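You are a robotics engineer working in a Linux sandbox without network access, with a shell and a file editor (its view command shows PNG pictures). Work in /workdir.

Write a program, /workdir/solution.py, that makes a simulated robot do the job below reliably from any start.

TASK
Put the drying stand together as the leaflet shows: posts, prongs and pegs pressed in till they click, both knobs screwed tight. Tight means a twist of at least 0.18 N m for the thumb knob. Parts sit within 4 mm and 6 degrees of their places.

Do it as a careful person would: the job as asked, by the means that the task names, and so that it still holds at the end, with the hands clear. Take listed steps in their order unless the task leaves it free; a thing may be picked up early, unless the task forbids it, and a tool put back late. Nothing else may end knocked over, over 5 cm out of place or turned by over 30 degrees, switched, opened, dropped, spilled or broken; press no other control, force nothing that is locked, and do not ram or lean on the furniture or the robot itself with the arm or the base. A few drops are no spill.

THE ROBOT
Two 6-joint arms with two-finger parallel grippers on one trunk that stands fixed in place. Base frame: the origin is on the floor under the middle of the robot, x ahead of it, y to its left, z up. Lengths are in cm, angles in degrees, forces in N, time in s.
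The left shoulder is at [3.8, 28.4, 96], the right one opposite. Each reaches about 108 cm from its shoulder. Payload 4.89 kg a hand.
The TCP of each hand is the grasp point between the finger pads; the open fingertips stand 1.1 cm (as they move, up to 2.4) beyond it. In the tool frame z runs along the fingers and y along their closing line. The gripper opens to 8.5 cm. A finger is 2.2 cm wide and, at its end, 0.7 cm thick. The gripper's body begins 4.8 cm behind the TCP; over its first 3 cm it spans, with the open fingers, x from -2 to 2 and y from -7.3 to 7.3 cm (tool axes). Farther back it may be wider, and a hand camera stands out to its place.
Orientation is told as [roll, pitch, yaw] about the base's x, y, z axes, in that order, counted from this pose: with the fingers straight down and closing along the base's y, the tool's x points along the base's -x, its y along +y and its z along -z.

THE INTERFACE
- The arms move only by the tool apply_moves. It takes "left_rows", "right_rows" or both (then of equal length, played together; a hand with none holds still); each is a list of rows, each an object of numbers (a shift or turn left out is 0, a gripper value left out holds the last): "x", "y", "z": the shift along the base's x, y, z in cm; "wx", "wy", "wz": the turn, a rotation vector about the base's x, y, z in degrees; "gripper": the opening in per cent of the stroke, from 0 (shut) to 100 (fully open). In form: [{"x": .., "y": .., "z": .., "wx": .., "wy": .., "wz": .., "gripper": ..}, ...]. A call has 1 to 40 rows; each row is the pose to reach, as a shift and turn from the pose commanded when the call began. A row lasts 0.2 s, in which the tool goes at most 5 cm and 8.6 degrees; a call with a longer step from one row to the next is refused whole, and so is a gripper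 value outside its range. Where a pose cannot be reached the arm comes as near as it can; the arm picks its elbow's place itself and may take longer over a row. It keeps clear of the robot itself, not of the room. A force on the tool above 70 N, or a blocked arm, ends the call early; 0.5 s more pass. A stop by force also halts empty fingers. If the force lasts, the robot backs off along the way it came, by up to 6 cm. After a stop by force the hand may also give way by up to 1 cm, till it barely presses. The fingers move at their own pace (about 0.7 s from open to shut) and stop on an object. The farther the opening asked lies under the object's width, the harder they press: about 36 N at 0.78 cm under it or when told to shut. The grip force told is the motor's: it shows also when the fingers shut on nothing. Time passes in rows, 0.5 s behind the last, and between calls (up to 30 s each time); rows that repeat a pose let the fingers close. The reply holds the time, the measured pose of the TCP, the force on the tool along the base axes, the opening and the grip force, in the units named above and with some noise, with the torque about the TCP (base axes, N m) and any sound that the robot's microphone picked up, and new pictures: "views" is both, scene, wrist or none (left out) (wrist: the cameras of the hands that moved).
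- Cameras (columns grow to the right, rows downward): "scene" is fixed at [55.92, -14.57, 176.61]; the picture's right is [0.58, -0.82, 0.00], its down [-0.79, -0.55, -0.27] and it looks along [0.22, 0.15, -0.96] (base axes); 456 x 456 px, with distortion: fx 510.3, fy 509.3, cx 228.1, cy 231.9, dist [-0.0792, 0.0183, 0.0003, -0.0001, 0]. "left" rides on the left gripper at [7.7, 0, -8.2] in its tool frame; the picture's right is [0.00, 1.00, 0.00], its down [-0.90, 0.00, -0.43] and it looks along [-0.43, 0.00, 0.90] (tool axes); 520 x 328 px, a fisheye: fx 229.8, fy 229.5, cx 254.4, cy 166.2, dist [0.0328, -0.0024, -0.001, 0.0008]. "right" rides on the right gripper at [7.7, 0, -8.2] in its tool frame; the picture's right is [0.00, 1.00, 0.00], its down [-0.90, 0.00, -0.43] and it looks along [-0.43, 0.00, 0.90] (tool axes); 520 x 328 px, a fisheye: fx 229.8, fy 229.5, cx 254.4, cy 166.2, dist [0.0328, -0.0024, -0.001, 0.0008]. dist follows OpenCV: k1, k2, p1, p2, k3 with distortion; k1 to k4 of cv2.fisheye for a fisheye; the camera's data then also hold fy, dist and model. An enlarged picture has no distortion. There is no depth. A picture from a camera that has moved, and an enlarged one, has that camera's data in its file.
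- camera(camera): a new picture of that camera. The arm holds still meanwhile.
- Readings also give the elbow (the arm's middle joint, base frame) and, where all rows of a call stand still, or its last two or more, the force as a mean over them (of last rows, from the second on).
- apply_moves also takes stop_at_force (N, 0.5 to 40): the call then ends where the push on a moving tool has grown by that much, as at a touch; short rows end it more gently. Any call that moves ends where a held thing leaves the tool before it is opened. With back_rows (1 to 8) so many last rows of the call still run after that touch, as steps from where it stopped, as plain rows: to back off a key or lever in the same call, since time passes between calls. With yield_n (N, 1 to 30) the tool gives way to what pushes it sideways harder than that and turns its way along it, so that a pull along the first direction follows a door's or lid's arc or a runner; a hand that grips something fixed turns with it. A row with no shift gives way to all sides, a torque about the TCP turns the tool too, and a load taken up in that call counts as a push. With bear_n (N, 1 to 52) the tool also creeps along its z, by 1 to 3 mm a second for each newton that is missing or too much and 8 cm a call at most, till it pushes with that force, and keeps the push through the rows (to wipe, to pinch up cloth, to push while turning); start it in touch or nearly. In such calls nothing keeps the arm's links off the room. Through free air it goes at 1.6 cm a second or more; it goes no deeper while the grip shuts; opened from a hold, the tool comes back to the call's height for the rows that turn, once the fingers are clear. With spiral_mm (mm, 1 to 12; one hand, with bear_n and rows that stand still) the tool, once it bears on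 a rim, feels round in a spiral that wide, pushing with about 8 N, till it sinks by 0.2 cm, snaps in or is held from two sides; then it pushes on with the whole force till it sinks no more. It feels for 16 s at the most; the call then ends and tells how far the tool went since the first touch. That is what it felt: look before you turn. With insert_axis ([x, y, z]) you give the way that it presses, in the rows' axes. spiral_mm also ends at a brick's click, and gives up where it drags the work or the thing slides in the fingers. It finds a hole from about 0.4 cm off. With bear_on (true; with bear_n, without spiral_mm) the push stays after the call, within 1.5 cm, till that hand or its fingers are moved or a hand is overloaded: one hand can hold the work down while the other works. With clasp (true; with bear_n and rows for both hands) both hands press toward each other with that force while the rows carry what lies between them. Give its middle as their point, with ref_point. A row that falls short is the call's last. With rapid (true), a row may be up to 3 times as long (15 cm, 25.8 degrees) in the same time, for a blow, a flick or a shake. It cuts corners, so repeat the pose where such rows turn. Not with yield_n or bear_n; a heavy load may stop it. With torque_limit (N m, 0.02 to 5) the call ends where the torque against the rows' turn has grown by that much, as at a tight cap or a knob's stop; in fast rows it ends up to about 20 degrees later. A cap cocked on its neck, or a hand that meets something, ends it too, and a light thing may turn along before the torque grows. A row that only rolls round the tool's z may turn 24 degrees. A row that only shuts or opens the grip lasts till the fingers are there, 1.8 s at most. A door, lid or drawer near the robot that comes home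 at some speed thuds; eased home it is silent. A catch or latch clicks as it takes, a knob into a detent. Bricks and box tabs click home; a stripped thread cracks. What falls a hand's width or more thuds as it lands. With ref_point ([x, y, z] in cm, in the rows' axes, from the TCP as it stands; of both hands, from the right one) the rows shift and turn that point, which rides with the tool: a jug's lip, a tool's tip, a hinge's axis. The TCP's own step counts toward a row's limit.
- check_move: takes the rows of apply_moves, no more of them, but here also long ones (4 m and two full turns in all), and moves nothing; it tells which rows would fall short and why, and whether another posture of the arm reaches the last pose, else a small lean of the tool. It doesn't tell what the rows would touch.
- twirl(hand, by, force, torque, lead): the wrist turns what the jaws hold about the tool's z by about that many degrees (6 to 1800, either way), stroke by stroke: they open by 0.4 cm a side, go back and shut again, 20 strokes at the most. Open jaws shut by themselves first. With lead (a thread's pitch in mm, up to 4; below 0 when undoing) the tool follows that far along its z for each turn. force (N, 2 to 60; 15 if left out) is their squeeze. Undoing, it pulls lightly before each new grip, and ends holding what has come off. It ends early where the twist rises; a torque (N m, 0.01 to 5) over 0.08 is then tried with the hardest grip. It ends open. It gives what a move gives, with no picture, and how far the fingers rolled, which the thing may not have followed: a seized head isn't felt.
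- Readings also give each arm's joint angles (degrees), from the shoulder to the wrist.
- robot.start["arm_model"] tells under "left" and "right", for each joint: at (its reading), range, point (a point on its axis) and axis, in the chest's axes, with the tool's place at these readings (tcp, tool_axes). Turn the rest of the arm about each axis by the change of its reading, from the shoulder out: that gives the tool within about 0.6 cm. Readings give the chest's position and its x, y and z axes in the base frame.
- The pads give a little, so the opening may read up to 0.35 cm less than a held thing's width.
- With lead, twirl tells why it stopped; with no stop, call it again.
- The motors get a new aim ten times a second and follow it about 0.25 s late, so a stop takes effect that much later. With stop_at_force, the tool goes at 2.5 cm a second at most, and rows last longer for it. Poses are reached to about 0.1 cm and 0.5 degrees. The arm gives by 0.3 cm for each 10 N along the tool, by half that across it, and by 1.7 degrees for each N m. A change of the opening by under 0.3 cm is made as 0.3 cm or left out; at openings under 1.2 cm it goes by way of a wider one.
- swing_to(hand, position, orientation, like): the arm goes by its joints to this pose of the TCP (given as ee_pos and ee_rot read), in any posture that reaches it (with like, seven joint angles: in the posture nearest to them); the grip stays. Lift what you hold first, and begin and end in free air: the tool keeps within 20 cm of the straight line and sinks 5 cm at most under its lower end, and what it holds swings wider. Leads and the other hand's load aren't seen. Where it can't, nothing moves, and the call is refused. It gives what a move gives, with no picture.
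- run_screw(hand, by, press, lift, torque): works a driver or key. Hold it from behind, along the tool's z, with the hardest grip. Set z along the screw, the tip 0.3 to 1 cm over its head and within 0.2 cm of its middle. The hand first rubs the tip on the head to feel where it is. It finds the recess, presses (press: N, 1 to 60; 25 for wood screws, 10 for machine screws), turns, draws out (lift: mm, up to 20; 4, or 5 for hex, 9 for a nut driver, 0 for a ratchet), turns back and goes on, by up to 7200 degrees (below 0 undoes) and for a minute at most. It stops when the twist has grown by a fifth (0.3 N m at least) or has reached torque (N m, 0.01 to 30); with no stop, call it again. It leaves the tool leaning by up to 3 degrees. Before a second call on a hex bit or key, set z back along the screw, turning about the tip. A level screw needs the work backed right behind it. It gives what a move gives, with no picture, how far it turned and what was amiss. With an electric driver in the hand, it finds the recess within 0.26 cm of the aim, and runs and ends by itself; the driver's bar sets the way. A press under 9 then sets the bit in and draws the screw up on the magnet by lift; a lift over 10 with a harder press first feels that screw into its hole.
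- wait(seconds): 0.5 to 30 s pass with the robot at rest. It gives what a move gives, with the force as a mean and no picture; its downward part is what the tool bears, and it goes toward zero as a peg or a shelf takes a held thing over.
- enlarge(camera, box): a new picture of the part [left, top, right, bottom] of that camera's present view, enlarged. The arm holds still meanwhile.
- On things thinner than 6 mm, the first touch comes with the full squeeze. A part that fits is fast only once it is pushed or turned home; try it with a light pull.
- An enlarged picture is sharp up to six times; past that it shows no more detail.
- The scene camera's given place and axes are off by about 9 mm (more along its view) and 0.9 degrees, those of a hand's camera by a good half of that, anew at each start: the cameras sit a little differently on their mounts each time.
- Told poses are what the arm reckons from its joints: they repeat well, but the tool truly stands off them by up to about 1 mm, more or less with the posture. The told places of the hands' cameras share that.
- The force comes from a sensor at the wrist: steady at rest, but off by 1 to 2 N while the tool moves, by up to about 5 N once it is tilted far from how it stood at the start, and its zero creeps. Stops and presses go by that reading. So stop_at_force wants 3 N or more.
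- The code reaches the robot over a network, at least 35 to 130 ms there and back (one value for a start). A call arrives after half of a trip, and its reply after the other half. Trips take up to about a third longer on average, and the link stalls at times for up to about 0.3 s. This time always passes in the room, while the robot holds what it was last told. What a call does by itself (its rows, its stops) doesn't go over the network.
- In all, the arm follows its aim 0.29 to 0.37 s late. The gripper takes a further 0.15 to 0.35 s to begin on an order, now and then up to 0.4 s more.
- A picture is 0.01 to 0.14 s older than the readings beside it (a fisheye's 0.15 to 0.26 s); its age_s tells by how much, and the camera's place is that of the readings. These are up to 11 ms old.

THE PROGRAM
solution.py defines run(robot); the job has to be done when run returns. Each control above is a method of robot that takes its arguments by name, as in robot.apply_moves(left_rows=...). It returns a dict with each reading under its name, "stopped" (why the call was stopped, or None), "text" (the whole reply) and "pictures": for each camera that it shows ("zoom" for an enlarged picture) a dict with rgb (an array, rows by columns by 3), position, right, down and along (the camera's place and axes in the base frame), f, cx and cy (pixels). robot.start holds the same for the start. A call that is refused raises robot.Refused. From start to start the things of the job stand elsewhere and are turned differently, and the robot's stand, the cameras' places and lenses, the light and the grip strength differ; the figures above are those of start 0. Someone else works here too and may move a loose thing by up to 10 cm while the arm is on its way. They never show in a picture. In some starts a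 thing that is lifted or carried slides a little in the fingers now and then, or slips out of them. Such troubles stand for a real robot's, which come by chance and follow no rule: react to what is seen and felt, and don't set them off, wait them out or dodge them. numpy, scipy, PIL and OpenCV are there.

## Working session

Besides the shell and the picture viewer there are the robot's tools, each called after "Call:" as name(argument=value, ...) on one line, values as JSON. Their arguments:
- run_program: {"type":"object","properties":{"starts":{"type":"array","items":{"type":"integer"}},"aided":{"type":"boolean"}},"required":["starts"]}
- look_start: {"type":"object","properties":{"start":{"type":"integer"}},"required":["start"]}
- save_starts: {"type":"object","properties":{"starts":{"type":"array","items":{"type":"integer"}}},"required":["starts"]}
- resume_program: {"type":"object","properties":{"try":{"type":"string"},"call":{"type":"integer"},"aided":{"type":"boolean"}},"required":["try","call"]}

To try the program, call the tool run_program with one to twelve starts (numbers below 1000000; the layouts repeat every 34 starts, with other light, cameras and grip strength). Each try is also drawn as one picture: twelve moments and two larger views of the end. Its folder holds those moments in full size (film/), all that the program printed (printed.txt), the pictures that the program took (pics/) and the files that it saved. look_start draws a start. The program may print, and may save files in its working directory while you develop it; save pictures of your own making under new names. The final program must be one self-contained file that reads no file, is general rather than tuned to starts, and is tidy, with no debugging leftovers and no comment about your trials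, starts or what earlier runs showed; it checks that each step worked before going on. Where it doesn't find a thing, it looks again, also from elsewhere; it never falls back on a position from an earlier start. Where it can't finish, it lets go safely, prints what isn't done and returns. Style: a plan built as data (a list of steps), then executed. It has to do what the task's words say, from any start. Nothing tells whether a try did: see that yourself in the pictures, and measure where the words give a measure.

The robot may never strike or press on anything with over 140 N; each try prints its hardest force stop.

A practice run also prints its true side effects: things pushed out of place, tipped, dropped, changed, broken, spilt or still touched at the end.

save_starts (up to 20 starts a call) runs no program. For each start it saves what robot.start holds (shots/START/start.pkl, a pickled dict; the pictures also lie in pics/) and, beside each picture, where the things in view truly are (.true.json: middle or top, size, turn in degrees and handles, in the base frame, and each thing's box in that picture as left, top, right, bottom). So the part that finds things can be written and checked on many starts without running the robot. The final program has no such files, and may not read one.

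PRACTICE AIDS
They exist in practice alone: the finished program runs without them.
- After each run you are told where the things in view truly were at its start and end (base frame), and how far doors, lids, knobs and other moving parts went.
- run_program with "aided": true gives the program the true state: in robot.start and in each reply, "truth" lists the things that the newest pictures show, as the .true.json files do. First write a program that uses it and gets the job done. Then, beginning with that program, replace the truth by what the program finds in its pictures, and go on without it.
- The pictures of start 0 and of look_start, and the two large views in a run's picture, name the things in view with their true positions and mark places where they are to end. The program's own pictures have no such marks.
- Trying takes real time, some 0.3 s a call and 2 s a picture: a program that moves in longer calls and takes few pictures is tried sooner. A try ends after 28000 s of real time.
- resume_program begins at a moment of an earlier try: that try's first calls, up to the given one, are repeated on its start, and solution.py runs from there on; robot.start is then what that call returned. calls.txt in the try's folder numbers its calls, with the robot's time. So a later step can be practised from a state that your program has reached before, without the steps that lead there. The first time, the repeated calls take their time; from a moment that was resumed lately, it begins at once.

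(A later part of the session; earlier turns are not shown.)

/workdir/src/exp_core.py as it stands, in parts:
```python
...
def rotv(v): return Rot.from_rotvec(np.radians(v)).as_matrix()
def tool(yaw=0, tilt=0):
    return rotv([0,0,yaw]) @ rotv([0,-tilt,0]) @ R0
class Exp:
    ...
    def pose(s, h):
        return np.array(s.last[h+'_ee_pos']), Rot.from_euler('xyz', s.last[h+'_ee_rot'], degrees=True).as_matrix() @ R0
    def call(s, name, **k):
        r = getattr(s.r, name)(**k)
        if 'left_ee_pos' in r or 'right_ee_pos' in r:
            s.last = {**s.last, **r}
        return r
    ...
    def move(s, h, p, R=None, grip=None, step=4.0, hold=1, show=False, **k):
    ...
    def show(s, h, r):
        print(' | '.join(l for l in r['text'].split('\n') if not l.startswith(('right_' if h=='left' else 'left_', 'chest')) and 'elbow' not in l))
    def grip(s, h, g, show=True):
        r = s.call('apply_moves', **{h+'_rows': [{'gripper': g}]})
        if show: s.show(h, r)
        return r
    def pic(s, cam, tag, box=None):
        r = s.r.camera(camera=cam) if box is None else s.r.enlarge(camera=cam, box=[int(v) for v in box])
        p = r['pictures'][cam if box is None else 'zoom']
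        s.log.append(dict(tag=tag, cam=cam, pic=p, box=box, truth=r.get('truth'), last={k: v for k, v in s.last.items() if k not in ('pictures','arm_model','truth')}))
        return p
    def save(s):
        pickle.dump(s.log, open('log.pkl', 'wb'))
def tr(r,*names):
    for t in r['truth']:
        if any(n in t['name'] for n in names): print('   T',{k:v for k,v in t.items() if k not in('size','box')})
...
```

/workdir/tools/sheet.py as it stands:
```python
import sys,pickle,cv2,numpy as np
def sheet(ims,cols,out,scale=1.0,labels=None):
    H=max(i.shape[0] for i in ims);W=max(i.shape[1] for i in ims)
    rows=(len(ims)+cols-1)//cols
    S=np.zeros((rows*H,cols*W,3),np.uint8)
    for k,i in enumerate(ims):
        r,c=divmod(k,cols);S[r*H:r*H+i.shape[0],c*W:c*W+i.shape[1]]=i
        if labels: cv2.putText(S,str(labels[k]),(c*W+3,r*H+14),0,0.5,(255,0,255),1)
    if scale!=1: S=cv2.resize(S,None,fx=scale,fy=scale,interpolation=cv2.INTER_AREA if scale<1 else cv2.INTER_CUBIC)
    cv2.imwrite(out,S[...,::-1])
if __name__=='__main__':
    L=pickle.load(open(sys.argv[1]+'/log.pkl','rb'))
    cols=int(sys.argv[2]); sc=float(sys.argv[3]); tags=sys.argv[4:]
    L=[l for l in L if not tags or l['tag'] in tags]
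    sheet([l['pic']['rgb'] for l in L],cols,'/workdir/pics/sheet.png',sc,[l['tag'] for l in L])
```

View /workdir/pics/sheet.png

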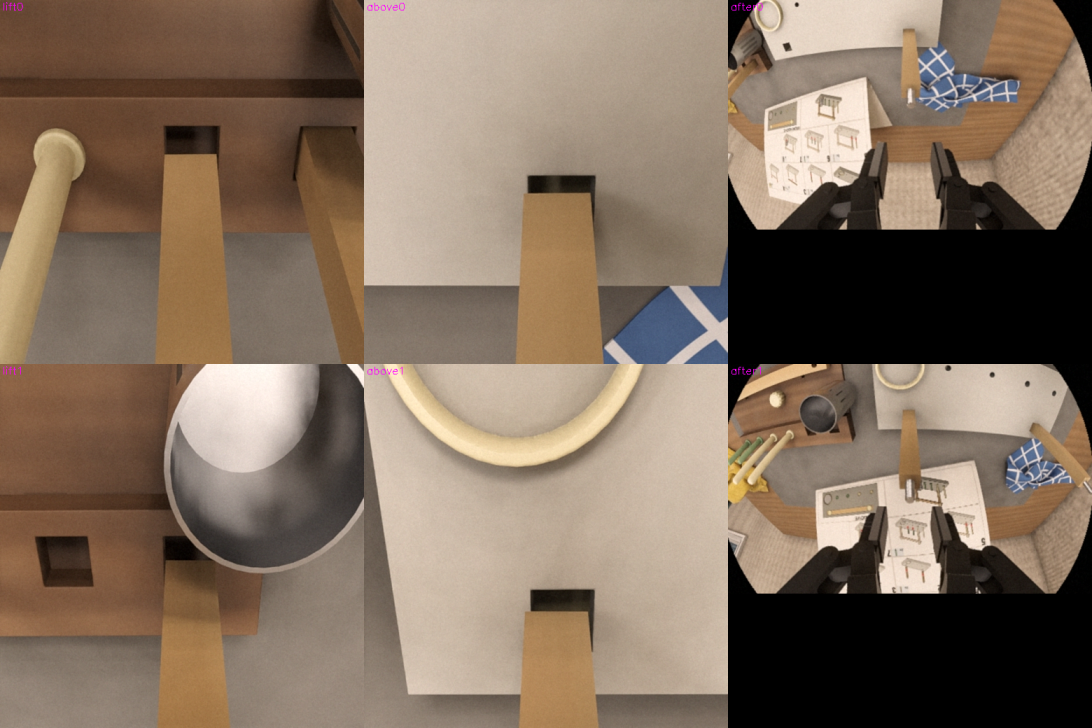

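```bash
cd /workdir
cat src/exp_core.py - > solution.py <<'EOF'
def run(robot):
    e = Exp(robot); H='left'
    B=np.array([81.47,21.32,77.5]); RB=rotv([0,0,-90.6])
    e.move('right', [55,-45,110], tool())
    for k,(y,sx,tilt) in enumerate([(-9,-12,25),(-4,12,20)]):
        R=tool(0,tilt)
        e.move(H,[80,y+5,102],R,grip=36)
        e.move(H,[87.7,y,97],R,hold=2)
        e.move(H,[87.7,y,91.7],R,hold=2)
        e.grip(H,0,False)
        e.move(H,[87.7,y,95],R,step=1.5,hold=2)
        S=B+RB@np.array([sx,4.6,0]); R2=rotv([0,0,-0.6])@R
        if k==0:
            e.move(H,[93,y+5,96],tool(0,35)); e.move(H,[92,10,97],tool(0,30))
        e.move(H,[S[0],S[1],96],R2,hold=1)
        e.move(H,[S[0],S[1],95.0],R2,hold=3)
        r=e.move(H,[S[0],S[1],89.5],R2,step=0.5,stop_at_force=5)
        if e.pose(H)[0][2]>93.5:
            r=e.call('apply_moves',left_rows=[{}]*6,bear_n=22,insert_axis=[0,0,-1],spiral_mm=3); e.show(H,r)
        if 'snap' not in r['text']:
            r=e.call('apply_moves',left_rows=[{}]*8,bear_n=22,insert_axis=[0,0,-1]); e.show(H,r)
        p,_=e.pose(H)
        e.grip(H,40,False)
        e.move(H,p+[0,0,8],hold=2)
    # rail
    R=tool(-90,0)
    e.move(H,[76.2,-5,101],R,grip=50)
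    e.move(H,[76.2,-13.5,90],R,hold=2); e.pic(H,'railhover')
    e.move(H,[76.2,-13.5,77.9],R,hold=2,show=True)
    e.grip(H,0); e.pic(H,'railgrip')
    e.move(H,[76.2,-13.5,85],R,step=2)
    e.move(H,[74,0,99],R)
    C=B+RB@np.array([-3,4.6,0]); R2=rotv([0,0,-0.6])@R
    e.move(H,[C[0],C[1],99],R2,hold=3); e.pic(H,'railabove')
    e.move(H,[C[0],C[1],96.4],R2,hold=3,show=True); e.pic(H,'railabove2');  e.pic(H,'railabove2z',[194,0,314,120])
    r=e.move(H,[C[0],C[1],92.5],R2,step=0.5,stop_at_force=5,show=True); e.pic(H,'raildown')
    r=e.call('camera',camera='scene'); tr(r,'post','base','rail')
    p,_=e.pose(H)
    e.grip(H,50,False)
    e.move(H,p+[0,0,6],hold=2); e.pic(H,'railon')
    r=e.call('camera',camera='scene'); tr(r,'rail')
    # knob
    R=tool(0,0)
    e.move(H,[72,0,100],R,grip=60)
    e.move(H,[70.6,-14.7,86],R,hold=2); e.pic(H,'knobhover',[174,20,334,180])
    e.move(H,[70.6,-14.7,76.6],R,hold=2,show=True)
    e.grip(H,0); e.pic(H,'knobgrip',[174,120,334,280])
    e.move(H,[70.6,-14.7,99],R)
    S=B+RB@np.array([-12,4.6,0])
    e.move(H,[S[0],S[1],99],R,hold=3); e.pic(H,'knobabove',[174,120,334,280])
    e.move(H,[S[0],S[1],97],R,hold=3)
    r=e.move(H,[S[0],S[1],94],R,step=0.3,stop_at_force=4,show=True); e.pic(H,'knobtouch',[174,120,334,280])
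    r=e.call('camera',camera='scene'); tr(r,'knob')
    e.save()
EOF
```

```text
(no output)
```

Call:
run_program(starts=[0], aided=true)

```text
start 0: the program ran to its end; ended at 93 s after 58 calls; force stops 0; side effects: dry knob0 is still touched; picture: runs/007_start0/film.png
truly, at the start (base frame, cm): drying stand base middle [81.4, 21.4, 76.1], turned -91.0 degrees; cloth rail middle [76.2, -16.5, 76.4], turned -90.0 degrees; chopstick holder middle [82.3, -2.0, 79.2], turned 1.0 degrees; wooden post middle [87.7, -4.0, 84.3], turned -90.0 degrees; thumb knob middle [70.6, -14.7, 75.0], turned -93.0 degrees; wooden post middle [87.7, -9.0, 84.3], turned -90.0 degrees; thumb knob middle [80.2, -14.7, 75.8], turned 178.0 degrees; bottle prong middle [87.7, -14.0, 82.6], turned 180.0 degrees; bottle prong middle [87.7, -19.0, 82.6], turned -180.0 degrees; glass peg middle [87.7, -24.0, 79.8], turned -180.0 degrees; glass peg middle [87.7, -29.0, 79.8], turned -180.0 degrees
truly, at the end (base frame, cm): drying stand base middle [81.4, 21.4, 76.1], turned -91.0 degrees; cloth rail middle [76.8, -16.6, 76.4], turned -91.0 degrees; chopstick holder middle [82.3, -2.0, 79.2], turned 2.0 degrees; wooden post middle [85.8, 9.4, 84.3], turned -91.0 degrees; thumb knob middle [86.1, 33.4, 94.8], turned -93.0 degrees; wooden post middle [86.1, 33.4, 84.3], turned -90.0 degrees; thumb knob middle [80.3, -14.8, 75.8], turned 177.0 degrees; bottle prong middle [87.7, -14.0, 82.6], turned -180.0 degrees; bottle prong middle [87.7, -19.0, 82.6], turned -180.0 degrees; glass peg middle [87.7, -24.0, 79.8], turned -180.0 degrees; glass peg middle [87.7, -29.0, 79.8], turned 180.0 degrees; tea towel middle [99.5, 48.3, 75.7], its own corners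 [[103.4, 61.1, 74.1], [100.6, 51.8, 74.1], [88.6, 39.1, 74.1], [109.9, 42.7, 74.1]], 30% lying open; drying stand leaflet middle [111.4, 5.7, 87.3], turned -76.0 degrees
ked; the commanded pose now lies on the row's line, as far along as the tool got
time: 42.9 | ee_pos: [85.88, 9.32, 91.69] | ee_rot: [0.2, -20.4, -0.9] | contact_force: [-5.0, 1.1, 20.6] | mean force: [-3.89, 0.98, 16.92] | ft_torque: [-0.06, 0.27, -0.01] | finger_gap: 1.81 | heard: snap
time: 54.4 | ee_pos: [76.39, -13.47, 78.28] | ee_rot: [0.4, 0.1, -89.9] | contact_force: [2.7, 0.3, 5.7] | mean force: [0.65, 1.43, 8.34] | ft_torque: [0.04, -0.02, 0.02] | finger_gap: 4.56
time: 60.1 | ee_pos: [76.21, -13.46, 78.17] | ee_rot: [0.2, -0.1, -89.9] | contact_force: [-0.9, 1.1, 4.9] | mean force: [-0.44, 0.75, 4.95] | ft_torque: [-0.01, 0.16, 0.0] | finger_gap: 2.36
time: 68.2 | ee_pos: [86.07, 24.34, 96.41] | ee_rot: [0.1, -0.3, -90.4] | contact_force: [0.3, -0.2, -0.5] | mean force: [0.51, -0.15, -0.5] | ft_torque: [0.01, 0.05, 0.0] | finger_gap: 0.0
time: 70.8 | ee_pos: [86.15, 24.24, 92.5] | ee_rot: [-0.2, 0.2, -90.9] | contact_force: [0.2, -0.7, 0.3] | ft_torque: [0.08, 0.05, 0.0] | finger_gap: 0.0
   T {'name': 'drying stand base', 'centre': [81.4, 21.4, 76.1], 'yaw': -91.0, 'tilt': 0, 'foot_top_z': [74.0, 78.3]}
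   T {'name': 'cloth rail', 'centre': [76.8, -16.6, 76.4], 'yaw': -91.0, 'tilt': 0, 'foot_top_z': [75.8, 77.0]}
   T {'name': 'wooden post', 'centre': [85.9, 9.4, 84.3], 'yaw': -91.0, 'tilt': 0, 'foot_top_z': [74.8, 93.8]}
   T {'name': 'wooden post', 'centre': [86.1, 33.4, 84.3], 'yaw': -90.0, 'tilt': 0, 'foot_top_z': [74.8, 93.8]}
   T {'name': 'cloth rail', 'centre': [76.8, -16.6, 76.4], 'yaw': -91.0, 'tilt': 0, 'foot_top_z': [75.8, 77.0]}
time: 81.8 | ee_pos: [70.64, -14.67, 76.7] | ee_rot: [-0.3, -0.1, -0.2] | contact_force: [0.7, -0.8, 0.5] | mean force: [0.83, -0.93, 0.05] | ft_torque: [0.11, 0.1, 0.0] | finger_gap: 5.07
time: 83.3 | ee_pos: [70.64, -14.67, 76.71] | ee_rot: [-0.3, -0.1, -0.2] | contact_force: [0.4, -0.8, 0.2] | mean force: [0.48, -0.75, 0.43] | ft_torque: [0.11, 0.05, 0.0] | finger_gap: 3.0
time: 92.5 | ee_pos: [86.19, 33.34, 96.45] | ee_rot: [-0.2, 0.0, 0.3] | contact_force: [0.4, 0.3, 0.7] | ft_torque: [-0.02, 0.01, -0.01] | finger_gap: 3.0 | stopped in row 4 (left hand): the force on the tool changed by as much as was asked; the commanded pose now lies on the row's line, as far along as the tool got
   T {'name': 'thumb knob', 'centre': [86.1, 33.4, 94.8], 'yaw': -93.0, 'tilt': 0, 'foot_top_z': [93.8, 95.8]}
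   T {'name': 'thumb knob', 'centre': [80.3, -14.8, 75.8], 'yaw': 177.0, 'tilt': 0, 'foot_top_z': [74.8, 76.8]}
```

```bash
cd /workdir; head -8 runs/007_start0/printed.txt | cut -c1-400; tail -4 runs/007_start0/calls.txt; python3 tools/sheet.py runs/007_start0 3 0.8 railhover railgrip railabove2 knobhover knobgrip knobtouch
```

```text
time: 19.7 | ee_pos: [86.18, 33.3, 91.82] | ee_rot: [0.0, -25.2, -0.5] | contact_force: [1.3, 0.4, 0.9] | ft_torque: [0.15, 0.14, 0.01] | finger_gap: 1.81 | stopped in row 9 (left hand): the force on the tool changed by as much as was asked; the commanded pose now lies on the row's line, as far along as the tool got
time: 22.0 | ee_pos: [86.09, 33.32, 91.74] | ee_rot: [0.0, -25.6, -0.5] | contact_force: [-4.3, 2.9, 21.1] | mean force: [-2.97, 1.97, 17.04] | ft_torque: [0.01, 0.15, -0.05] | finger_gap: 1.81 | heard: snap
time: 40.5 | ee_pos: [85.89, 9.3, 91.85] | ee_rot: [0.3, -20.1, -1.0] | contact_force: [0.4, -0.3, 0.1] | ft_torque: [-0.04, 0.08, -0.02] | finger_gap: 1.81 | stopped in row 9 (left hand): the force on the tool changed by as much as was asked; the commanded pose now lies on the row's line, as far along as the tool got
time: 42.9 | ee_pos: [85.88, 9.32, 91.69] | ee_rot: [0.2, -20.4, -0.9] | contact_force: [-5.0, 1.1, 20.6] | mean force: [-3.89, 0.98, 16.92] | ft_torque: [-0.06, 0.27, -0.01] | finger_gap: 1.81 | heard: snap
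time: 54.4 | ee_pos: [76.39, -13.47, 78.28] | ee_rot: [0.4, 0.1, -89.9] | contact_force: [2.7, 0.3, 5.7] | mean force: [0.65, 1.43, 8.34] | ft_torque: [0.04, -0.02, 0.02] | finger_gap: 4.56
time: 60.1 | ee_pos: [76.21, -13.46, 78.17] | ee_rot: [0.2, -0.1, -89.9] | contact_force: [-0.9, 1.1, 4.9] | mean force: [-0.44, 0.75, 4.95] | ft_torque: [-0.01, 0.16, 0.0] | finger_gap: 2.36
time: 68.2 | ee_pos: [86.07, 24.34, 96.41] | ee_rot: [0.1, -0.3, -90.4] | contact_force: [0.3, -0.2, -0.5] | mean force: [0.51, -0.15, -0.5] | ft_torque: [0.01, 0.05, 0.0] | finger_gap: 0.0
time: 70.8 | ee_pos: [86.15, 24.24, 92.5] | ee_rot: [-0.2, 0.2, -90.9] | contact_force: [0.2, -0.7, 0.3] | ft_torque: [0.08, 0.05, 0.0] | finger_gap: 0.0
55 91.0 s apply_moves
56 92.5 s apply_moves
57 92.5 s enlarge
58 92.6 s camera
```

View /workdir/pics/sheet.png

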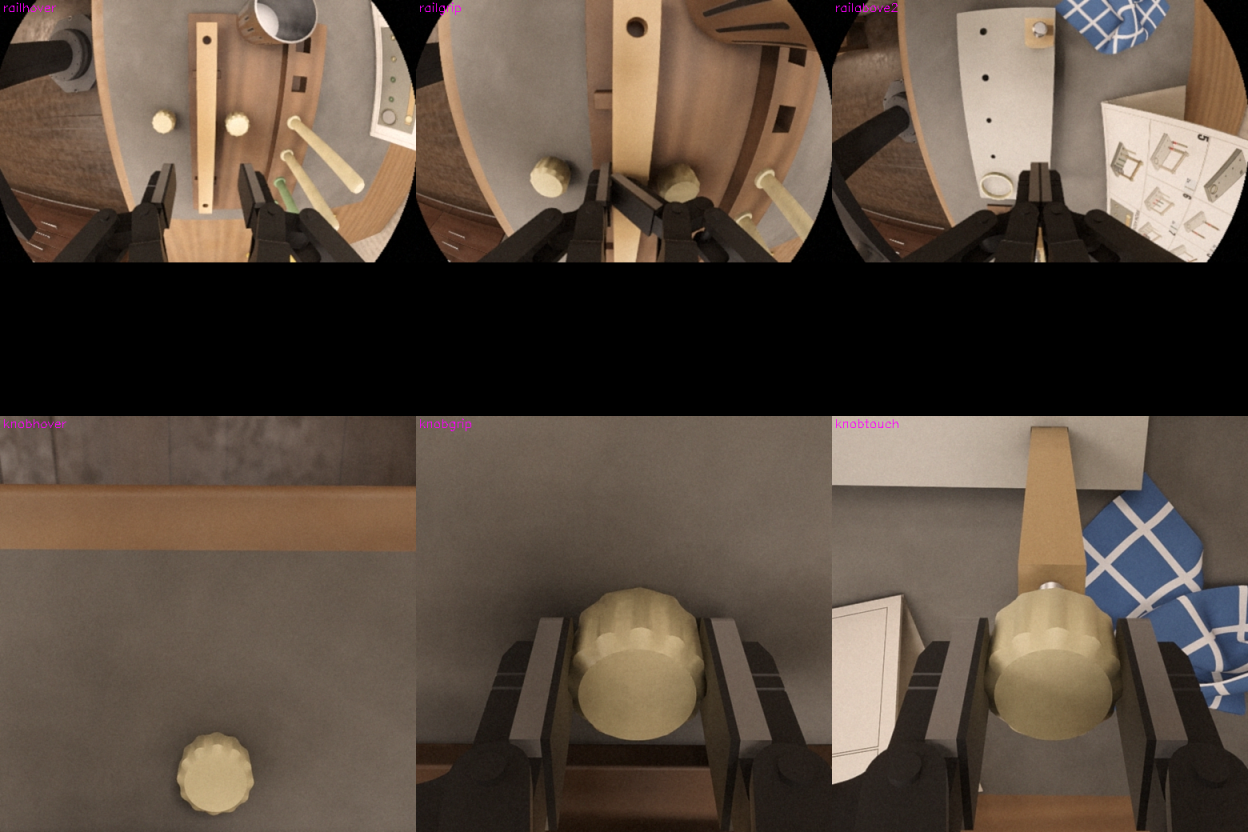

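```bash
cd /workdir; python3 - <<'EOF'
s=open('solution.py').read()
s=s.replace("e.move(H,[76.2,-5,101],R,grip=50)","e.move(H,[76.2,-5,101],R,grip=36)").replace("-13.5,","-11.5,").replace("np.array([-3,4.6,0])","np.array([-5,4.6,0])")
s=s.replace("    e.save()\n","""    for i in range(4):
        r=e.call('twirl',hand=H,by=360,force=15,torque=0.25,lead=1.25); e.show(H,r)
        r=e.call('camera',camera='scene'); tr(r,'knob')
        e.pic(H,f'tw{i}',[174,120,334,280])
    e.save()
""")
open('solution.py','w').write(s)
EOF
```

```text
(no output)
```

Call:
run_program(starts=[0], aided=true)

```text
start 0: the program ran to its end; ended at 214 s after 70 calls; force stops 0; side effects: none; picture: runs/008_start0/film.png
truly, at the start (base frame, cm): drying stand base middle [81.4, 21.4, 76.1], turned -91.0 degrees; cloth rail middle [76.2, -16.5, 76.4], turned -90.0 degrees; chopstick holder middle [82.3, -2.0, 79.2], turned 1.0 degrees; wooden post middle [87.7, -4.0, 84.3], turned -90.0 degrees; thumb knob middle [70.6, -14.7, 75.0], turned -93.0 degrees; wooden post middle [87.7, -9.0, 84.3], turned -90.0 degrees; thumb knob middle [80.2, -14.7, 75.8], turned 178.0 degrees; bottle prong middle [87.7, -14.0, 82.6], turned 180.0 degrees; bottle prong middle [87.7, -19.0, 82.6], turned -180.0 degrees; glass peg middle [87.7, -24.0, 79.8], turned -180.0 degrees; glass peg middle [87.7, -29.0, 79.8], turned -180.0 degrees
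truly, at the end (base frame, cm): drying stand base middle [81.4, 21.4, 76.1], turned -91.0 degrees; cloth rail middle [86.1, 21.4, 92.4], turned -91.0 degrees; chopstick holder middle [82.3, -2.0, 79.2], turned 2.0 degrees; wooden post middle [85.9, 9.4, 84.3], turned -91.0 degrees; thumb knob middle [86.1, 33.4, 94.3], turned -95.0 degrees; wooden post middle [86.1, 33.4, 84.3], turned -91.0 degrees; thumb knob middle [80.2, -14.7, 75.8], turned 178.0 degrees; bottle prong middle [87.7, -14.0, 82.6], turned -180.0 degrees; bottle prong middle [87.7, -19.0, 82.6], turned -180.0 degrees; glass peg middle [87.7, -24.0, 79.8], turned -180.0 degrees; glass peg middle [87.7, -29.0, 79.8], turned -180.0 degrees; tea towel middle [99.5, 48.3, 75.7], its own corners [[103.4, 61.1, 74.1], [100.6, 51.8, 74.1], [88.6, 39.1, 74.1], [109.9, 42.7, 74.1]], 30% lying open; drying stand leaflet middle [111.4, 5.7, 87.3], turned -76.0 degrees
, 76.64] | ee_rot: [-0.3, -0.1, 0.2] | contact_force: [0.2, -0.2, 0.1] | mean force: [0.02, -0.22, 0.31] | ft_torque: [0.01, 0.02, 0.01] | finger_gap: 3.0
time: 87.8 | ee_pos: [86.2, 33.33, 96.41] | ee_rot: [-0.1, 0.1, 0.2] | contact_force: [-0.3, 0.0, -0.2] | ft_torque: [0.02, 0.06, -0.01] | finger_gap: 3.0 | stopped in row 5 (left hand): the force on the tool changed by as much as was asked; the commanded pose now lies on the row's line, as far along as the tool got
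   T {'name': 'thumb knob', 'centre': [86.1, 33.3, 94.8], 'yaw': -93.0, 'tilt': 0, 'foot_top_z': [93.7, 95.8]}
   T {'name': 'thumb knob', 'centre': [80.2, -14.7, 75.8], 'yaw': 178.0, 'tilt': 0, 'foot_top_z': [74.8, 76.8]}
time: 118.3 | ee_pos: [86.17, 33.32, 96.28] | ee_rot: [-0.3, 0.4, -0.1] | contact_force: [0.8, -0.3, -0.4] | mean force: [0.49, -0.15, -0.46] | ft_torque: [0.01, 0.1, 0.02] | finger_gap: 4.48 | fingers rolled: 360.0 | strokes: 4
   T {'name': 'thumb knob', 'centre': [86.1, 33.4, 94.7], 'yaw': -93.0, 'tilt': 0, 'foot_top_z': [93.6, 95.7]}
   T {'name': 'thumb knob', 'centre': [80.2, -14.7, 75.8], 'yaw': 178.0, 'tilt': 0, 'foot_top_z': [74.8, 76.8]}
time: 150.4 | ee_pos: [86.15, 33.32, 96.2] | ee_rot: [-0.4, 0.8, 0.2] | contact_force: [0.6, 0.3, -0.6] | mean force: [0.77, 0.29, -0.38] | ft_torque: [-0.05, 0.09, -0.02] | finger_gap: 4.48 | fingers rolled: 360.0 | strokes: 4
   T {'name': 'thumb knob', 'centre': [86.1, 33.4, 94.5], 'yaw': -93.0, 'tilt': 0, 'foot_top_z': [93.5, 95.6]}
   T {'name': 'thumb knob', 'centre': [80.2, -14.7, 75.8], 'yaw': 178.0, 'tilt': 0, 'foot_top_z': [74.8, 76.8]}
time: 181.8 | ee_pos: [86.17, 33.34, 96.13] | ee_rot: [-1.3, 0.9, 0.3] | contact_force: [0.2, 0.0, -0.7] | mean force: [-0.15, 0.18, -0.71] | ft_torque: [-0.02, 0.01, 0.0] | finger_gap: 4.48 | fingers rolled: 360.0 | strokes: 4
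   T {'name': 'thumb knob', 'centre': [86.1, 33.4, 94.4], 'yaw': -93.0, 'tilt': 0, 'foot_top_z': [93.4, 95.4]}
   T {'name': 'thumb knob', 'centre': [80.2, -14.7, 75.8], 'yaw': 178.0, 'tilt': 0, 'foot_top_z': [74.8, 76.8]}
time: 214.1 | ee_pos: [86.09, 33.42, 96.04] | ee_rot: [-2.1, 0.9, 0.0] | contact_force: [0.0, 0.4, -0.8] | mean force: [0.15, 0.32, -0.74] | ft_torque: [-0.08, 0.01, 0.0] | finger_gap: 4.48 | fingers rolled: 360.0 | strokes: 4
   T {'name': 'thumb knob', 'centre': [86.1, 33.4, 94.3], 'yaw': -95.0, 'tilt': 0, 'foot_top_z': [93.3, 95.3]}
   T {'name': 'thumb knob', 'centre': [80.2, -14.7, 75.8], 'yaw': 178.0, 'tilt': 0, 'foot_top_z': [74.8, 76.8]}
```

```bash
cd /workdir; sed -n 5,14p runs/008_start0/printed.txt | cut -c1-260; tail -2 runs/008_start0/calls.txt; python3 tools/sheet.py runs/008_start0 3 0.8 railgrip railabove2 railabove2z raildown knobtouch tw3; cp runs/008_start0/log.pkl log008.pkl
cat src/exp_core.py - > solution.py <<'EOF'
def run(robot):
    e = Exp(robot); H='left'
    p,R=e.pose(H)
    e.move(H,[86.15,33.36,p[2]],tool(-0.,0),show=True)
    for i in range(3):
        r=e.call('twirl',hand=H,by=720,force=15,torque=0.25,lead=1.25); e.show(H,r)
        r=e.call('camera',camera='scene'); tr(r,'knob','base','rail')
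    e.pic(H,'end',[174,120,334,280])
    e.save()
EOF
```

```text
time: 54.5 | ee_pos: [76.14, -11.5, 77.92] | ee_rot: [0.1, 0.3, -90.2] | contact_force: [0.6, -0.3, 0.2] | mean force: [0.75, -0.33, -0.22] | ft_torque: [0.03, 0.1, 0.01] | finger_gap: 3.08
time: 55.8 | ee_pos: [76.15, -11.49, 77.93] | ee_rot: [0.1, 0.3, -90.2] | contact_force: [0.7, -0.4, 0.4] | mean force: [0.51, -0.45, 0.27] | ft_torque: [0.03, 0.12, 0.01] | finger_gap: 2.2
time: 64.0 | ee_pos: [86.15, 26.22, 96.39] | ee_rot: [0.0, -0.3, -90.8] | contact_force: [1.2, 0.4, -0.7] | mean force: [1.23, 0.06, -0.81] | ft_torque: [-0.03, 0.17, -0.01] | finger_gap: 2.2
time: 66.2 | ee_pos: [86.08, 26.3, 93.95] | ee_rot: [0.3, 0.1, -90.5] | contact_force: [0.5, -0.6, 0.4] | ft_torque: [0.09, 0.15, -0.11] | finger_gap: 2.2 | stopped in row 7 (left hand): the force on the tool changed by as much as was asked; the commanded pose
   T {'name': 'drying stand base', 'centre': [81.4, 21.4, 76.1], 'yaw': -91.0, 'tilt': 0, 'foot_top_z': [74.0, 78.3]}
   T {'name': 'cloth rail', 'centre': [86.1, 21.3, 92.4], 'yaw': -90.0, 'tilt': 0, 'foot_top_z': [91.8, 93.0]}
   T {'name': 'wooden post', 'centre': [85.9, 9.4, 84.3], 'yaw': -91.0, 'tilt': 0, 'foot_top_z': [74.8, 93.8]}
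   T {'name': 'wooden post', 'centre': [86.1, 33.4, 84.3], 'yaw': -91.0, 'tilt': 0, 'foot_top_z': [74.8, 93.8]}
   T {'name': 'cloth rail', 'centre': [86.1, 21.3, 92.4], 'yaw': -90.0, 'tilt': 0, 'foot_top_z': [91.8, 93.0]}
time: 77.1 | ee_pos: [70.59, -14.67, 76.63] | ee_rot: [-0.3, -0.1, 0.2] | contact_force: [0.3, -0.1, 0.3] | mean force: [0.39, -0.46, -0.1] | ft_torque: [0.0, 0.04, 0.01] | finger_gap: 5.07
69 214.1 s camera
70 214.2 s enlarge
```

View /workdir/pics/sheet.png

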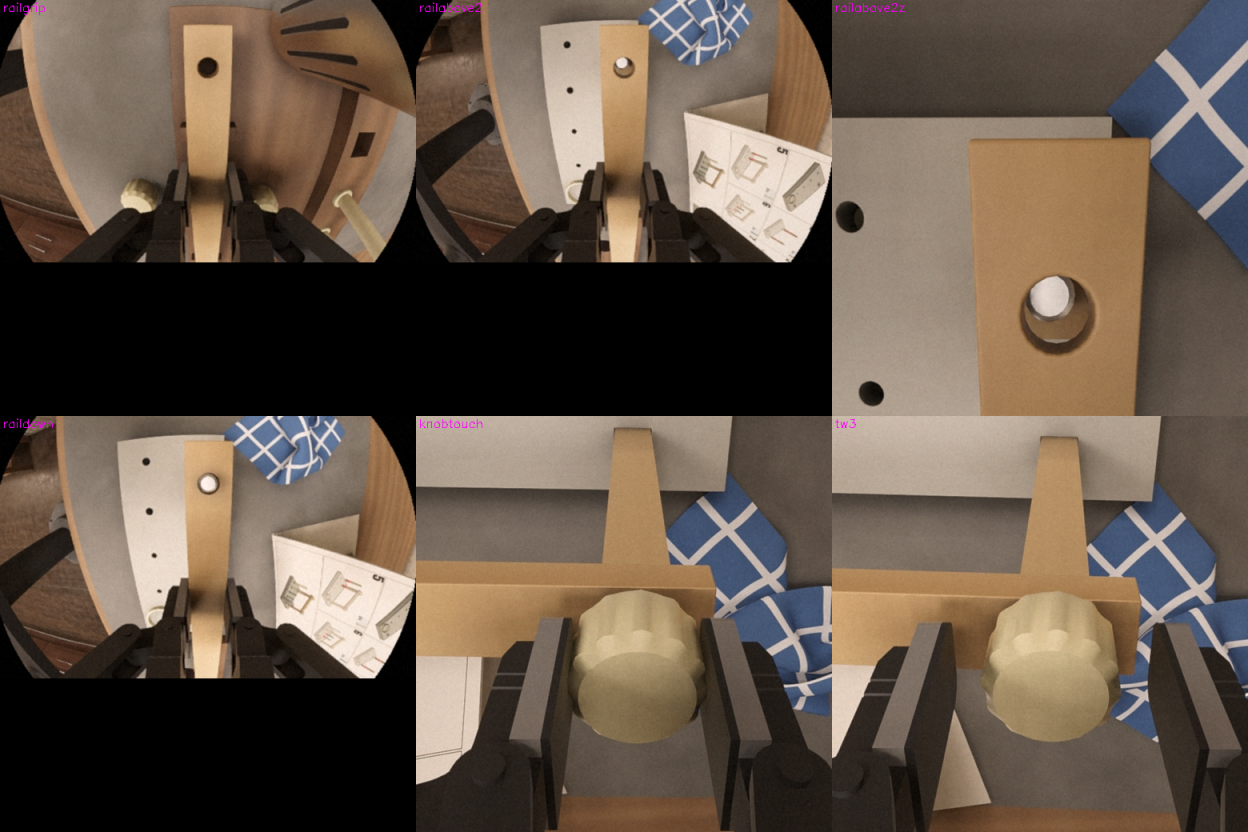

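Call:
resume_program(try="runs/008_start0", call=68, aided=true)

```text
start 0: the program ran to its end; ended at 282 s after 8 calls; force stops 0; side effects: dry knob0 is still touched; picture: runs/009_start0/film.png
truly, at the start (base frame, cm): drying stand base middle [81.4, 21.4, 76.1], turned -91.0 degrees; cloth rail middle [76.2, -16.5, 76.4], turned -90.0 degrees; chopstick holder middle [82.3, -2.0, 79.2], turned 1.0 degrees; wooden post middle [87.7, -4.0, 84.3], turned -90.0 degrees; thumb knob middle [70.6, -14.7, 75.0], turned -93.0 degrees; wooden post middle [87.7, -9.0, 84.3], turned -90.0 degrees; thumb knob middle [80.2, -14.7, 75.8], turned 178.0 degrees; bottle prong middle [87.7, -14.0, 82.6], turned 180.0 degrees; bottle prong middle [87.7, -19.0, 82.6], turned -180.0 degrees; glass peg middle [87.7, -24.0, 79.8], turned -180.0 degrees; glass peg middle [87.7, -29.0, 79.8], turned -180.0 degrees
truly, at the end (base frame, cm): drying stand base middle [81.4, 21.4, 76.1], turned -91.0 degrees; cloth rail middle [86.1, 21.5, 92.4], turned -90.0 degrees; chopstick holder middle [82.3, -2.0, 79.2], turned 2.0 degrees; wooden post middle [85.9, 9.4, 84.3], turned -91.0 degrees; thumb knob middle [86.1, 33.3, 94.0], turned -109.0 degrees; wooden post middle [86.1, 33.3, 84.3], turned -90.0 degrees; thumb knob middle [80.2, -14.7, 75.8], turned 178.0 degrees; bottle prong middle [87.7, -14.0, 82.6], turned -180.0 degrees; bottle prong middle [87.7, -19.0, 82.6], turned -180.0 degrees; glass peg middle [87.7, -24.0, 79.8], turned -180.0 degrees; glass peg middle [87.7, -29.0, 79.8], turned -180.0 degrees; tea towel middle [99.5, 48.3, 75.7], its own corners [[103.4, 61.1, 74.1], [100.6, 51.8, 74.1], [88.6, 39.1, 74.1], [109.9, 42.7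, 74.1]], 30% lying open; drying stand leaflet middle [111.4, 5.7, 87.3], turned -76.0 degrees
time: 215.2 | ee_pos: [86.2, 33.33, 96.06] | ee_rot: [-0.1, 0.2, 0.1] | contact_force: [0.3, 0.2, 0.3] | ft_torque: [-0.05, 0.05, 0.01] | finger_gap: 4.48
time: 267.6 | ee_pos: [86.17, 33.32, 95.76] | ee_rot: [0.3, 0.8, -0.1] | contact_force: [-0.5, 1.0, -0.4] | mean force: [-0.68, 1.05, -0.47] | ft_torque: [-0.15, -0.05, -0.01] | finger_gap: 4.48 | fingers rolled: 720.0 | strokes: 6
   T {'name': 'drying stand base', 'centre': [81.4, 21.4, 76.1], 'yaw': -91.0, 'tilt': 0, 'foot_top_z': [74.0, 78.3]}
   T {'name': 'cloth rail', 'centre': [86.1, 21.5, 92.4], 'yaw': -91.0, 'tilt': 0, 'foot_top_z': [91.8, 93.0]}
   T {'name': 'thumb knob', 'centre': [86.1, 33.4, 94.0], 'yaw': -95.0, 'tilt': 0, 'foot_top_z': [93.0, 95.1]}
   T {'name': 'thumb knob', 'centre': [80.2, -14.7, 75.8], 'yaw': 178.0, 'tilt': 0, 'foot_top_z': [74.8, 76.8]}
time: 278.5 | ee_pos: [86.17, 33.32, 95.77] | ee_rot: [0.3, 0.8, -7.5] | contact_force: [0.2, 0.1, 0.0] | ft_torque: [0.04, 0.01, 0.0] | finger_gap: 2.96 | fingers rolled: 0.0 | strokes: 2 | stopped: it has come off its thread and is still held
   T {'name': 'drying stand base', 'centre': [81.4, 21.4, 76.1], 'yaw': -91.0, 'tilt': 0, 'foot_top_z': [74.0, 78.3]}
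   T {'name': 'cloth rail', 'centre': [86.1, 21.5, 92.4], 'yaw': -91.0, 'tilt': 0, 'foot_top_z': [91.8, 93.0]}
   T {'name': 'thumb knob', 'centre': [86.2, 33.4, 94.0], 'yaw': -105.0, 'tilt': 0, 'foot_top_z': [93.0, 95.0]}
   T {'name': 'thumb knob', 'centre': [80.2, -14.7, 75.8], 'yaw': 178.0, 'tilt': 0, 'foot_top_z': [74.8, 76.8]}
time: 281.6 | ee_pos: [86.16, 33.29, 95.77] | ee_rot: [0.3, 0.8, -8.6] | contact_force: [-1.1, 0.1, 0.4] | ft_torque: [0.0, -0.05, -0.2] | finger_gap: 2.93 | heard: pop | fingers rolled: 0.0 | strokes: 1 | stopped: it has come off its thread and is still held
   T {'name': 'drying stand base', 'centre': [81.4, 21.4, 76.1], 'yaw': -91.0, 'tilt': 0, 'foot_top_z': [74.0, 78.3]}
   T {'name': 'cloth rail', 'centre': [86.1, 21.5, 92.4], 'yaw': -90.0, 'tilt': 0, 'foot_top_z': [91.8, 93.0]}
   T {'name': 'thumb knob', 'centre': [86.1, 33.3, 94.0], 'yaw': -109.0, 'tilt': 0, 'foot_top_z': [93.0, 95.1]}
   T {'name': 'thumb knob', 'centre': [80.2, -14.7, 75.8], 'yaw': 178.0, 'tilt': 0, 'foot_top_z': [74.8, 76.8]}
```

```bash
cd /workdir; cat runs/009_start0/calls.txt | tail -9; cat src/exp_core.py - > solution.py <<'EOF'
def run(robot):
    e = Exp(robot); H='left'
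    r=e.call('wait',seconds=1); e.show(H,r)
    e.grip(H,0)
    for i in range(22):
        r=e.call('apply_moves',left_rows=[{'wz':-1.5}]*3); e.show(H,r)
        if i%3==0 or 'heard' in r['text']:
            r=e.call('camera',camera='scene'); print('    ',[(t['name'][-4:],t['centre'],t['yaw']) for t in r['truth'] if t['centre'][1]>20 and 'yaw' in t])
    e.grip(H,55)
    e.save()
EOF
```

```text
68 214.1 s twirl
69 215.2 s apply_moves
70 267.6 s twirl
71 267.6 s camera
72 278.5 s twirl
73 278.6 s camera
74 281.6 s twirl
75 281.7 s camera
76 281.8 s enlarge
```

Call:
resume_program(try="runs/009_start0", call=70, aided=true)

```text
start 0: the program ran to its end; ended at 302 s after 33 calls; force stops 0; side effects: none; picture: runs/010_start0/film.png
truly, at the start (base frame, cm): drying stand base middle [81.4, 21.4, 76.1], turned -91.0 degrees; cloth rail middle [76.2, -16.5, 76.4], turned -90.0 degrees; chopstick holder middle [82.3, -2.0, 79.2], turned 1.0 degrees; wooden post middle [87.7, -4.0, 84.3], turned -90.0 degrees; thumb knob middle [70.6, -14.7, 75.0], turned -93.0 degrees; wooden post middle [87.7, -9.0, 84.3], turned -90.0 degrees; thumb knob middle [80.2, -14.7, 75.8], turned 178.0 degrees; bottle prong middle [87.7, -14.0, 82.6], turned 180.0 degrees; bottle prong middle [87.7, -19.0, 82.6], turned -180.0 degrees; glass peg middle [87.7, -24.0, 79.8], turned -180.0 degrees; glass peg middle [87.7, -29.0, 79.8], turned -180.0 degrees
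truly, at the end (base frame, cm): drying stand base middle [81.4, 21.4, 76.1], turned -91.0 degrees; cloth rail middle [86.0, 21.4, 92.4], turned -91.0 degrees; chopstick holder middle [82.3, -2.0, 79.2], turned 2.0 degrees; wooden post middle [85.8, 9.4, 84.3], turned -91.0 degrees; thumb knob middle [86.1, 33.3, 94.0], turned -114.0 degrees; wooden post middle [86.1, 33.3, 84.3], turned -91.0 degrees; thumb knob middle [80.2, -14.7, 75.8], turned 178.0 degrees; bottle prong middle [87.7, -14.0, 82.6], turned -180.0 degrees; bottle prong middle [87.7, -19.0, 82.6], turned -180.0 degrees; glass peg middle [87.7, -24.0, 79.8], turned -180.0 degrees; glass peg middle [87.7, -29.0, 79.8], turned -180.0 degrees; tea towel middle [99.5, 48.3, 75.7], its own corners [[103.4, 61.1, 74.1], [100.6, 51.8, 74.1], [88.6, 39.1, 74.1], [109.9, 42.7, 74.1]], 30% lying open; drying stand leaflet middle [111.4, 5.7, 87.3], turned -76.0 degrees
 76.1], -91.0), ('rail', [86.0, 21.5, 92.4], -91.0), ('knob', [86.2, 33.4, 94.0], -113.0), ('post', [86.2, 33.4, 84.3], -91.0)]
time: 290.0 | ee_pos: [86.23, 33.34, 95.8] | ee_rot: [0.1, 0.6, -20.1] | contact_force: [0.3, 0.5, -0.1] | mean force: [0.41, 0.35, 0.15] | ft_torque: [-0.1, -0.14, 0.4] | finger_gap: 3.0
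time: 291.3 | ee_pos: [86.21, 33.33, 95.8] | ee_rot: [0.1, 0.6, -21.6] | contact_force: [0.8, 0.9, 0.2] | mean force: [0.96, 1.35, 0.03] | ft_torque: [-0.11, 0.02, 0.29] | finger_gap: 3.0
time: 292.6 | ee_pos: [86.22, 33.34, 95.8] | ee_rot: [0.1, 0.6, -23.2] | contact_force: [0.6, 0.5, 0.1] | mean force: [0.98, 0.51, -0.07] | ft_torque: [0.0, -0.03, 0.26] | finger_gap: 3.0
     [('base', [81.4, 21.4, 76.1], -91.0), ('rail', [86.0, 21.4, 92.4], -92.0), ('knob', [86.3, 33.3, 94.0], -113.0), ('post', [86.2, 33.3, 84.3], -92.0)]
time: 294.0 | ee_pos: [86.2, 33.35, 95.8] | ee_rot: [0.2, 0.8, -24.9] | contact_force: [1.1, 2.3, 0.1] | mean force: [1.2, 1.39, 0.07] | ft_torque: [-0.03, -0.03, 0.27] | finger_gap: 3.0
time: 295.4 | ee_pos: [86.21, 33.37, 95.81] | ee_rot: [0.2, 0.7, -26.6] | contact_force: [0.7, 0.7, 0.3] | mean force: [0.73, 0.72, 0.15] | ft_torque: [0.09, -0.01, 0.3] | finger_gap: 3.0
time: 296.7 | ee_pos: [86.15, 33.37, 95.79] | ee_rot: [0.2, 0.6, -27.9] | contact_force: [0.7, 1.9, 0.6] | mean force: [1.05, 1.09, 0.32] | ft_torque: [0.03, -0.03, 0.24] | finger_gap: 3.0
     [('base', [81.4, 21.4, 76.1], -91.0), ('rail', [86.1, 21.4, 92.4], -92.0), ('knob', [86.3, 33.3, 94.0], -114.0), ('post', [86.2, 33.3, 84.3], -92.0)]
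time: 298.1 | ee_pos: [86.16, 33.39, 95.8] | ee_rot: [0.2, 0.6, -29.3] | contact_force: [-0.1, 1.0, 0.0] | mean force: [0.2, 1.42, 0.02] | ft_torque: [-0.09, -0.1, 0.25] | finger_gap: 2.96
time: 299.4 | ee_pos: [86.15, 33.4, 95.8] | ee_rot: [0.2, 0.6, -30.9] | contact_force: [0.6, 2.6, 0.1] | mean force: [0.79, 2.61, 0.04] | ft_torque: [0.0, -0.08, 0.25] | finger_gap: 2.96
time: 300.7 | ee_pos: [86.22, 33.42, 95.82] | ee_rot: [0.2, 0.6, -32.5] | contact_force: [-0.3, 3.1, 0.0] | mean force: [-0.13, 3.07, -0.26] | ft_torque: [-0.03, -0.1, 0.22] | finger_gap: 2.96
     [('base', [81.4, 21.4, 76.1], -91.0), ('rail', [86.1, 21.4, 92.4], -92.0), ('knob', [86.4, 33.3, 94.1], -115.0), ('post', [86.3, 33.3, 84.3], -92.0)]
time: 302.3 | ee_pos: [86.13, 33.36, 95.82] | ee_rot: [0.2, 0.6, -33.0] | contact_force: [-0.6, 0.2, -0.4] | mean force: [-0.32, 0.98, -0.31] | ft_torque: [-0.02, -0.09, -0.01] | finger_gap: 4.67 | heard: snap
```

```bash
cd /workdir; head -22 runs/010_start0/printed.txt | sed -e 's/contact_force[^|]*| //' -e 's/ee_pos[^|]*| //' -e "s/('base', [^)]*), //" | cut -c1-200
```

```text
time: 269.1 | ee_rot: [0.3, 0.8, -0.1] | mean force: [-0.63, 1.04, -0.47] | ft_torque: [-0.14, -0.04, -0.01] | finger_gap: 4.48
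time: 271.1 | ee_rot: [0.3, 0.8, -0.1] | mean force: [-0.58, 1.12, -0.26] | ft_torque: [-0.16, -0.07, 0.0] | finger_gap: 2.96
time: 272.4 | ee_rot: [0.3, 0.8, -1.1] | mean force: [0.08, 0.81, 0.06] | ft_torque: [-0.1, -0.04, 0.13] | finger_gap: 2.96
     [('rail', [86.1, 21.5, 92.4], -91.0), ('knob', [86.1, 33.4, 94.0], -96.0), ('post', [86.1, 33.4, 84.3], -91.0)]
time: 273.8 | ee_rot: [0.3, 0.8, -2.6] | mean force: [0.13, 0.94, 0.67] | ft_torque: [-0.14, 0.02, 0.16] | finger_gap: 2.96
time: 275.1 | ee_rot: [0.3, 0.8, -4.0] | mean force: [0.25, -0.01, 0.24] | ft_torque: [-0.02, 0.05, 0.15] | finger_gap: 2.96
time: 276.5 | ee_rot: [0.2, 0.8, -5.6] | mean force: [0.66, 0.07, 0.42] | ft_torque: [-0.04, -0.03, 0.16] | finger_gap: 2.96 | heard: pop
     [('rail', [86.0, 21.5, 92.4], -91.0), ('knob', [86.2, 33.4, 94.0], -101.0), ('post', [86.2, 33.4, 84.3], -91.0)]
time: 277.9 | ee_rot: [0.2, 0.8, -7.0] | mean force: [1.18, 0.72, 0.25] | ft_torque: [-0.11, 0.07, 0.21] | finger_gap: 2.96
time: 279.2 | ee_rot: [0.2, 0.8, -8.3] | mean force: [0.99, 0.55, 0.65] | ft_torque: [-0.09, 0.06, 0.22] | finger_gap: 2.96
time: 280.5 | ee_rot: [0.2, 0.8, -10.0] | mean force: [0.83, 0.04, -0.01] | ft_torque: [-0.05, 0.01, 0.23] | finger_gap: 2.96
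     [('rail', [86.0, 21.5, 92.4], -91.0), ('knob', [86.2, 33.4, 94.0], -105.0), ('post', [86.2, 33.4, 84.3], -91.0)]
time: 281.9 | ee_rot: [0.2, 0.9, -11.6] | mean force: [0.94, -0.62, -0.3] | ft_torque: [0.06, 0.02, 0.28] | finger_gap: 2.96
time: 283.2 | ee_rot: [0.2, 0.7, -12.9] | mean force: [0.93, -0.49, 0.21] | ft_torque: [0.0, -0.07, 0.29] | finger_gap: 2.96
time: 284.5 | ee_rot: [0.2, 0.7, -14.4] | mean force: [0.88, 0.0, 0.23] | ft_torque: [-0.06, -0.01, 0.37] | finger_gap: 2.96
     [('rail', [86.0, 21.5, 92.4], -91.0), ('knob', [86.2, 33.4, 94.0], -110.0), ('post', [86.2, 33.4, 84.3], -91.0)]
time: 285.9 | ee_rot: [0.2, 0.7, -15.9] | mean force: [1.06, -0.22, -0.36] | ft_torque: [-0.04, 0.0, 0.41] | finger_gap: 2.96
time: 287.3 | ee_rot: [0.2, 0.6, -17.2] | mean force: [1.2, -0.12, -0.07] | ft_torque: [-0.08, -0.1, 0.39] | finger_gap: 3.0
time: 288.6 | ee_rot: [0.2, 0.6, -18.7] | mean force: [1.12, 0.31, -0.07] | ft_torque: [-0.05, -0.06, 0.39] | finger_gap: 3.0
     [('rail', [86.0, 21.5, 92.4], -91.0), ('knob', [86.2, 33.4, 94.0], -113.0), ('post', [86.2, 33.4, 84.3], -91.0)]
time: 290.0 | ee_rot: [0.1, 0.6, -20.1] | mean force: [0.41, 0.35, 0.15] | ft_torque: [-0.1, -0.14, 0.4] | finger_gap: 3.0
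time: 291.3 | ee_rot: [0.1, 0.6, -21.6] | mean force: [0.96, 1.35, 0.03] | ft_torque: [-0.11, 0.02, 0.29] | finger_gap: 3.0
```

```bash
cd /workdir; cat src/exp_core.py - > solution.py <<'EOF'
def run(robot):
    e = Exp(robot); H='left'
    def T():
        r=e.call('camera',camera='scene'); print('    ',[(t['name'][-4:],t['centre'],t['yaw'],t['tilt']) for t in r['truth'] if t['centre'][1]>5 and 'yaw' in t and 'leaf' not in t['name']])
    e.grip(H,0)
    r=e.call('apply_moves',left_rows=[{}]*4,bear_n=14,insert_axis=[0,0,-1]); e.show(H,r)
    for i in range(5):
        r=e.call('apply_moves',left_rows=[{'wz':-1.*k} for k in (1,2,3,3,3)],bear_n=14,insert_axis=[0,0,-1]); e.show(H,r)
    T()
    e.grip(H,55); T()
    e.grip(H,0)
    for i in range(6):
        r=e.call('apply_moves',left_rows=[{'z':0.1}]*3); e.show(H,r)
    T()
    r=e.call('apply_moves',left_rows=[{'z':-0.6}]*3); e.show(H,r)
    e.grip(H,55); T()
    e.save()
EOF
```

```text
(no output)
```

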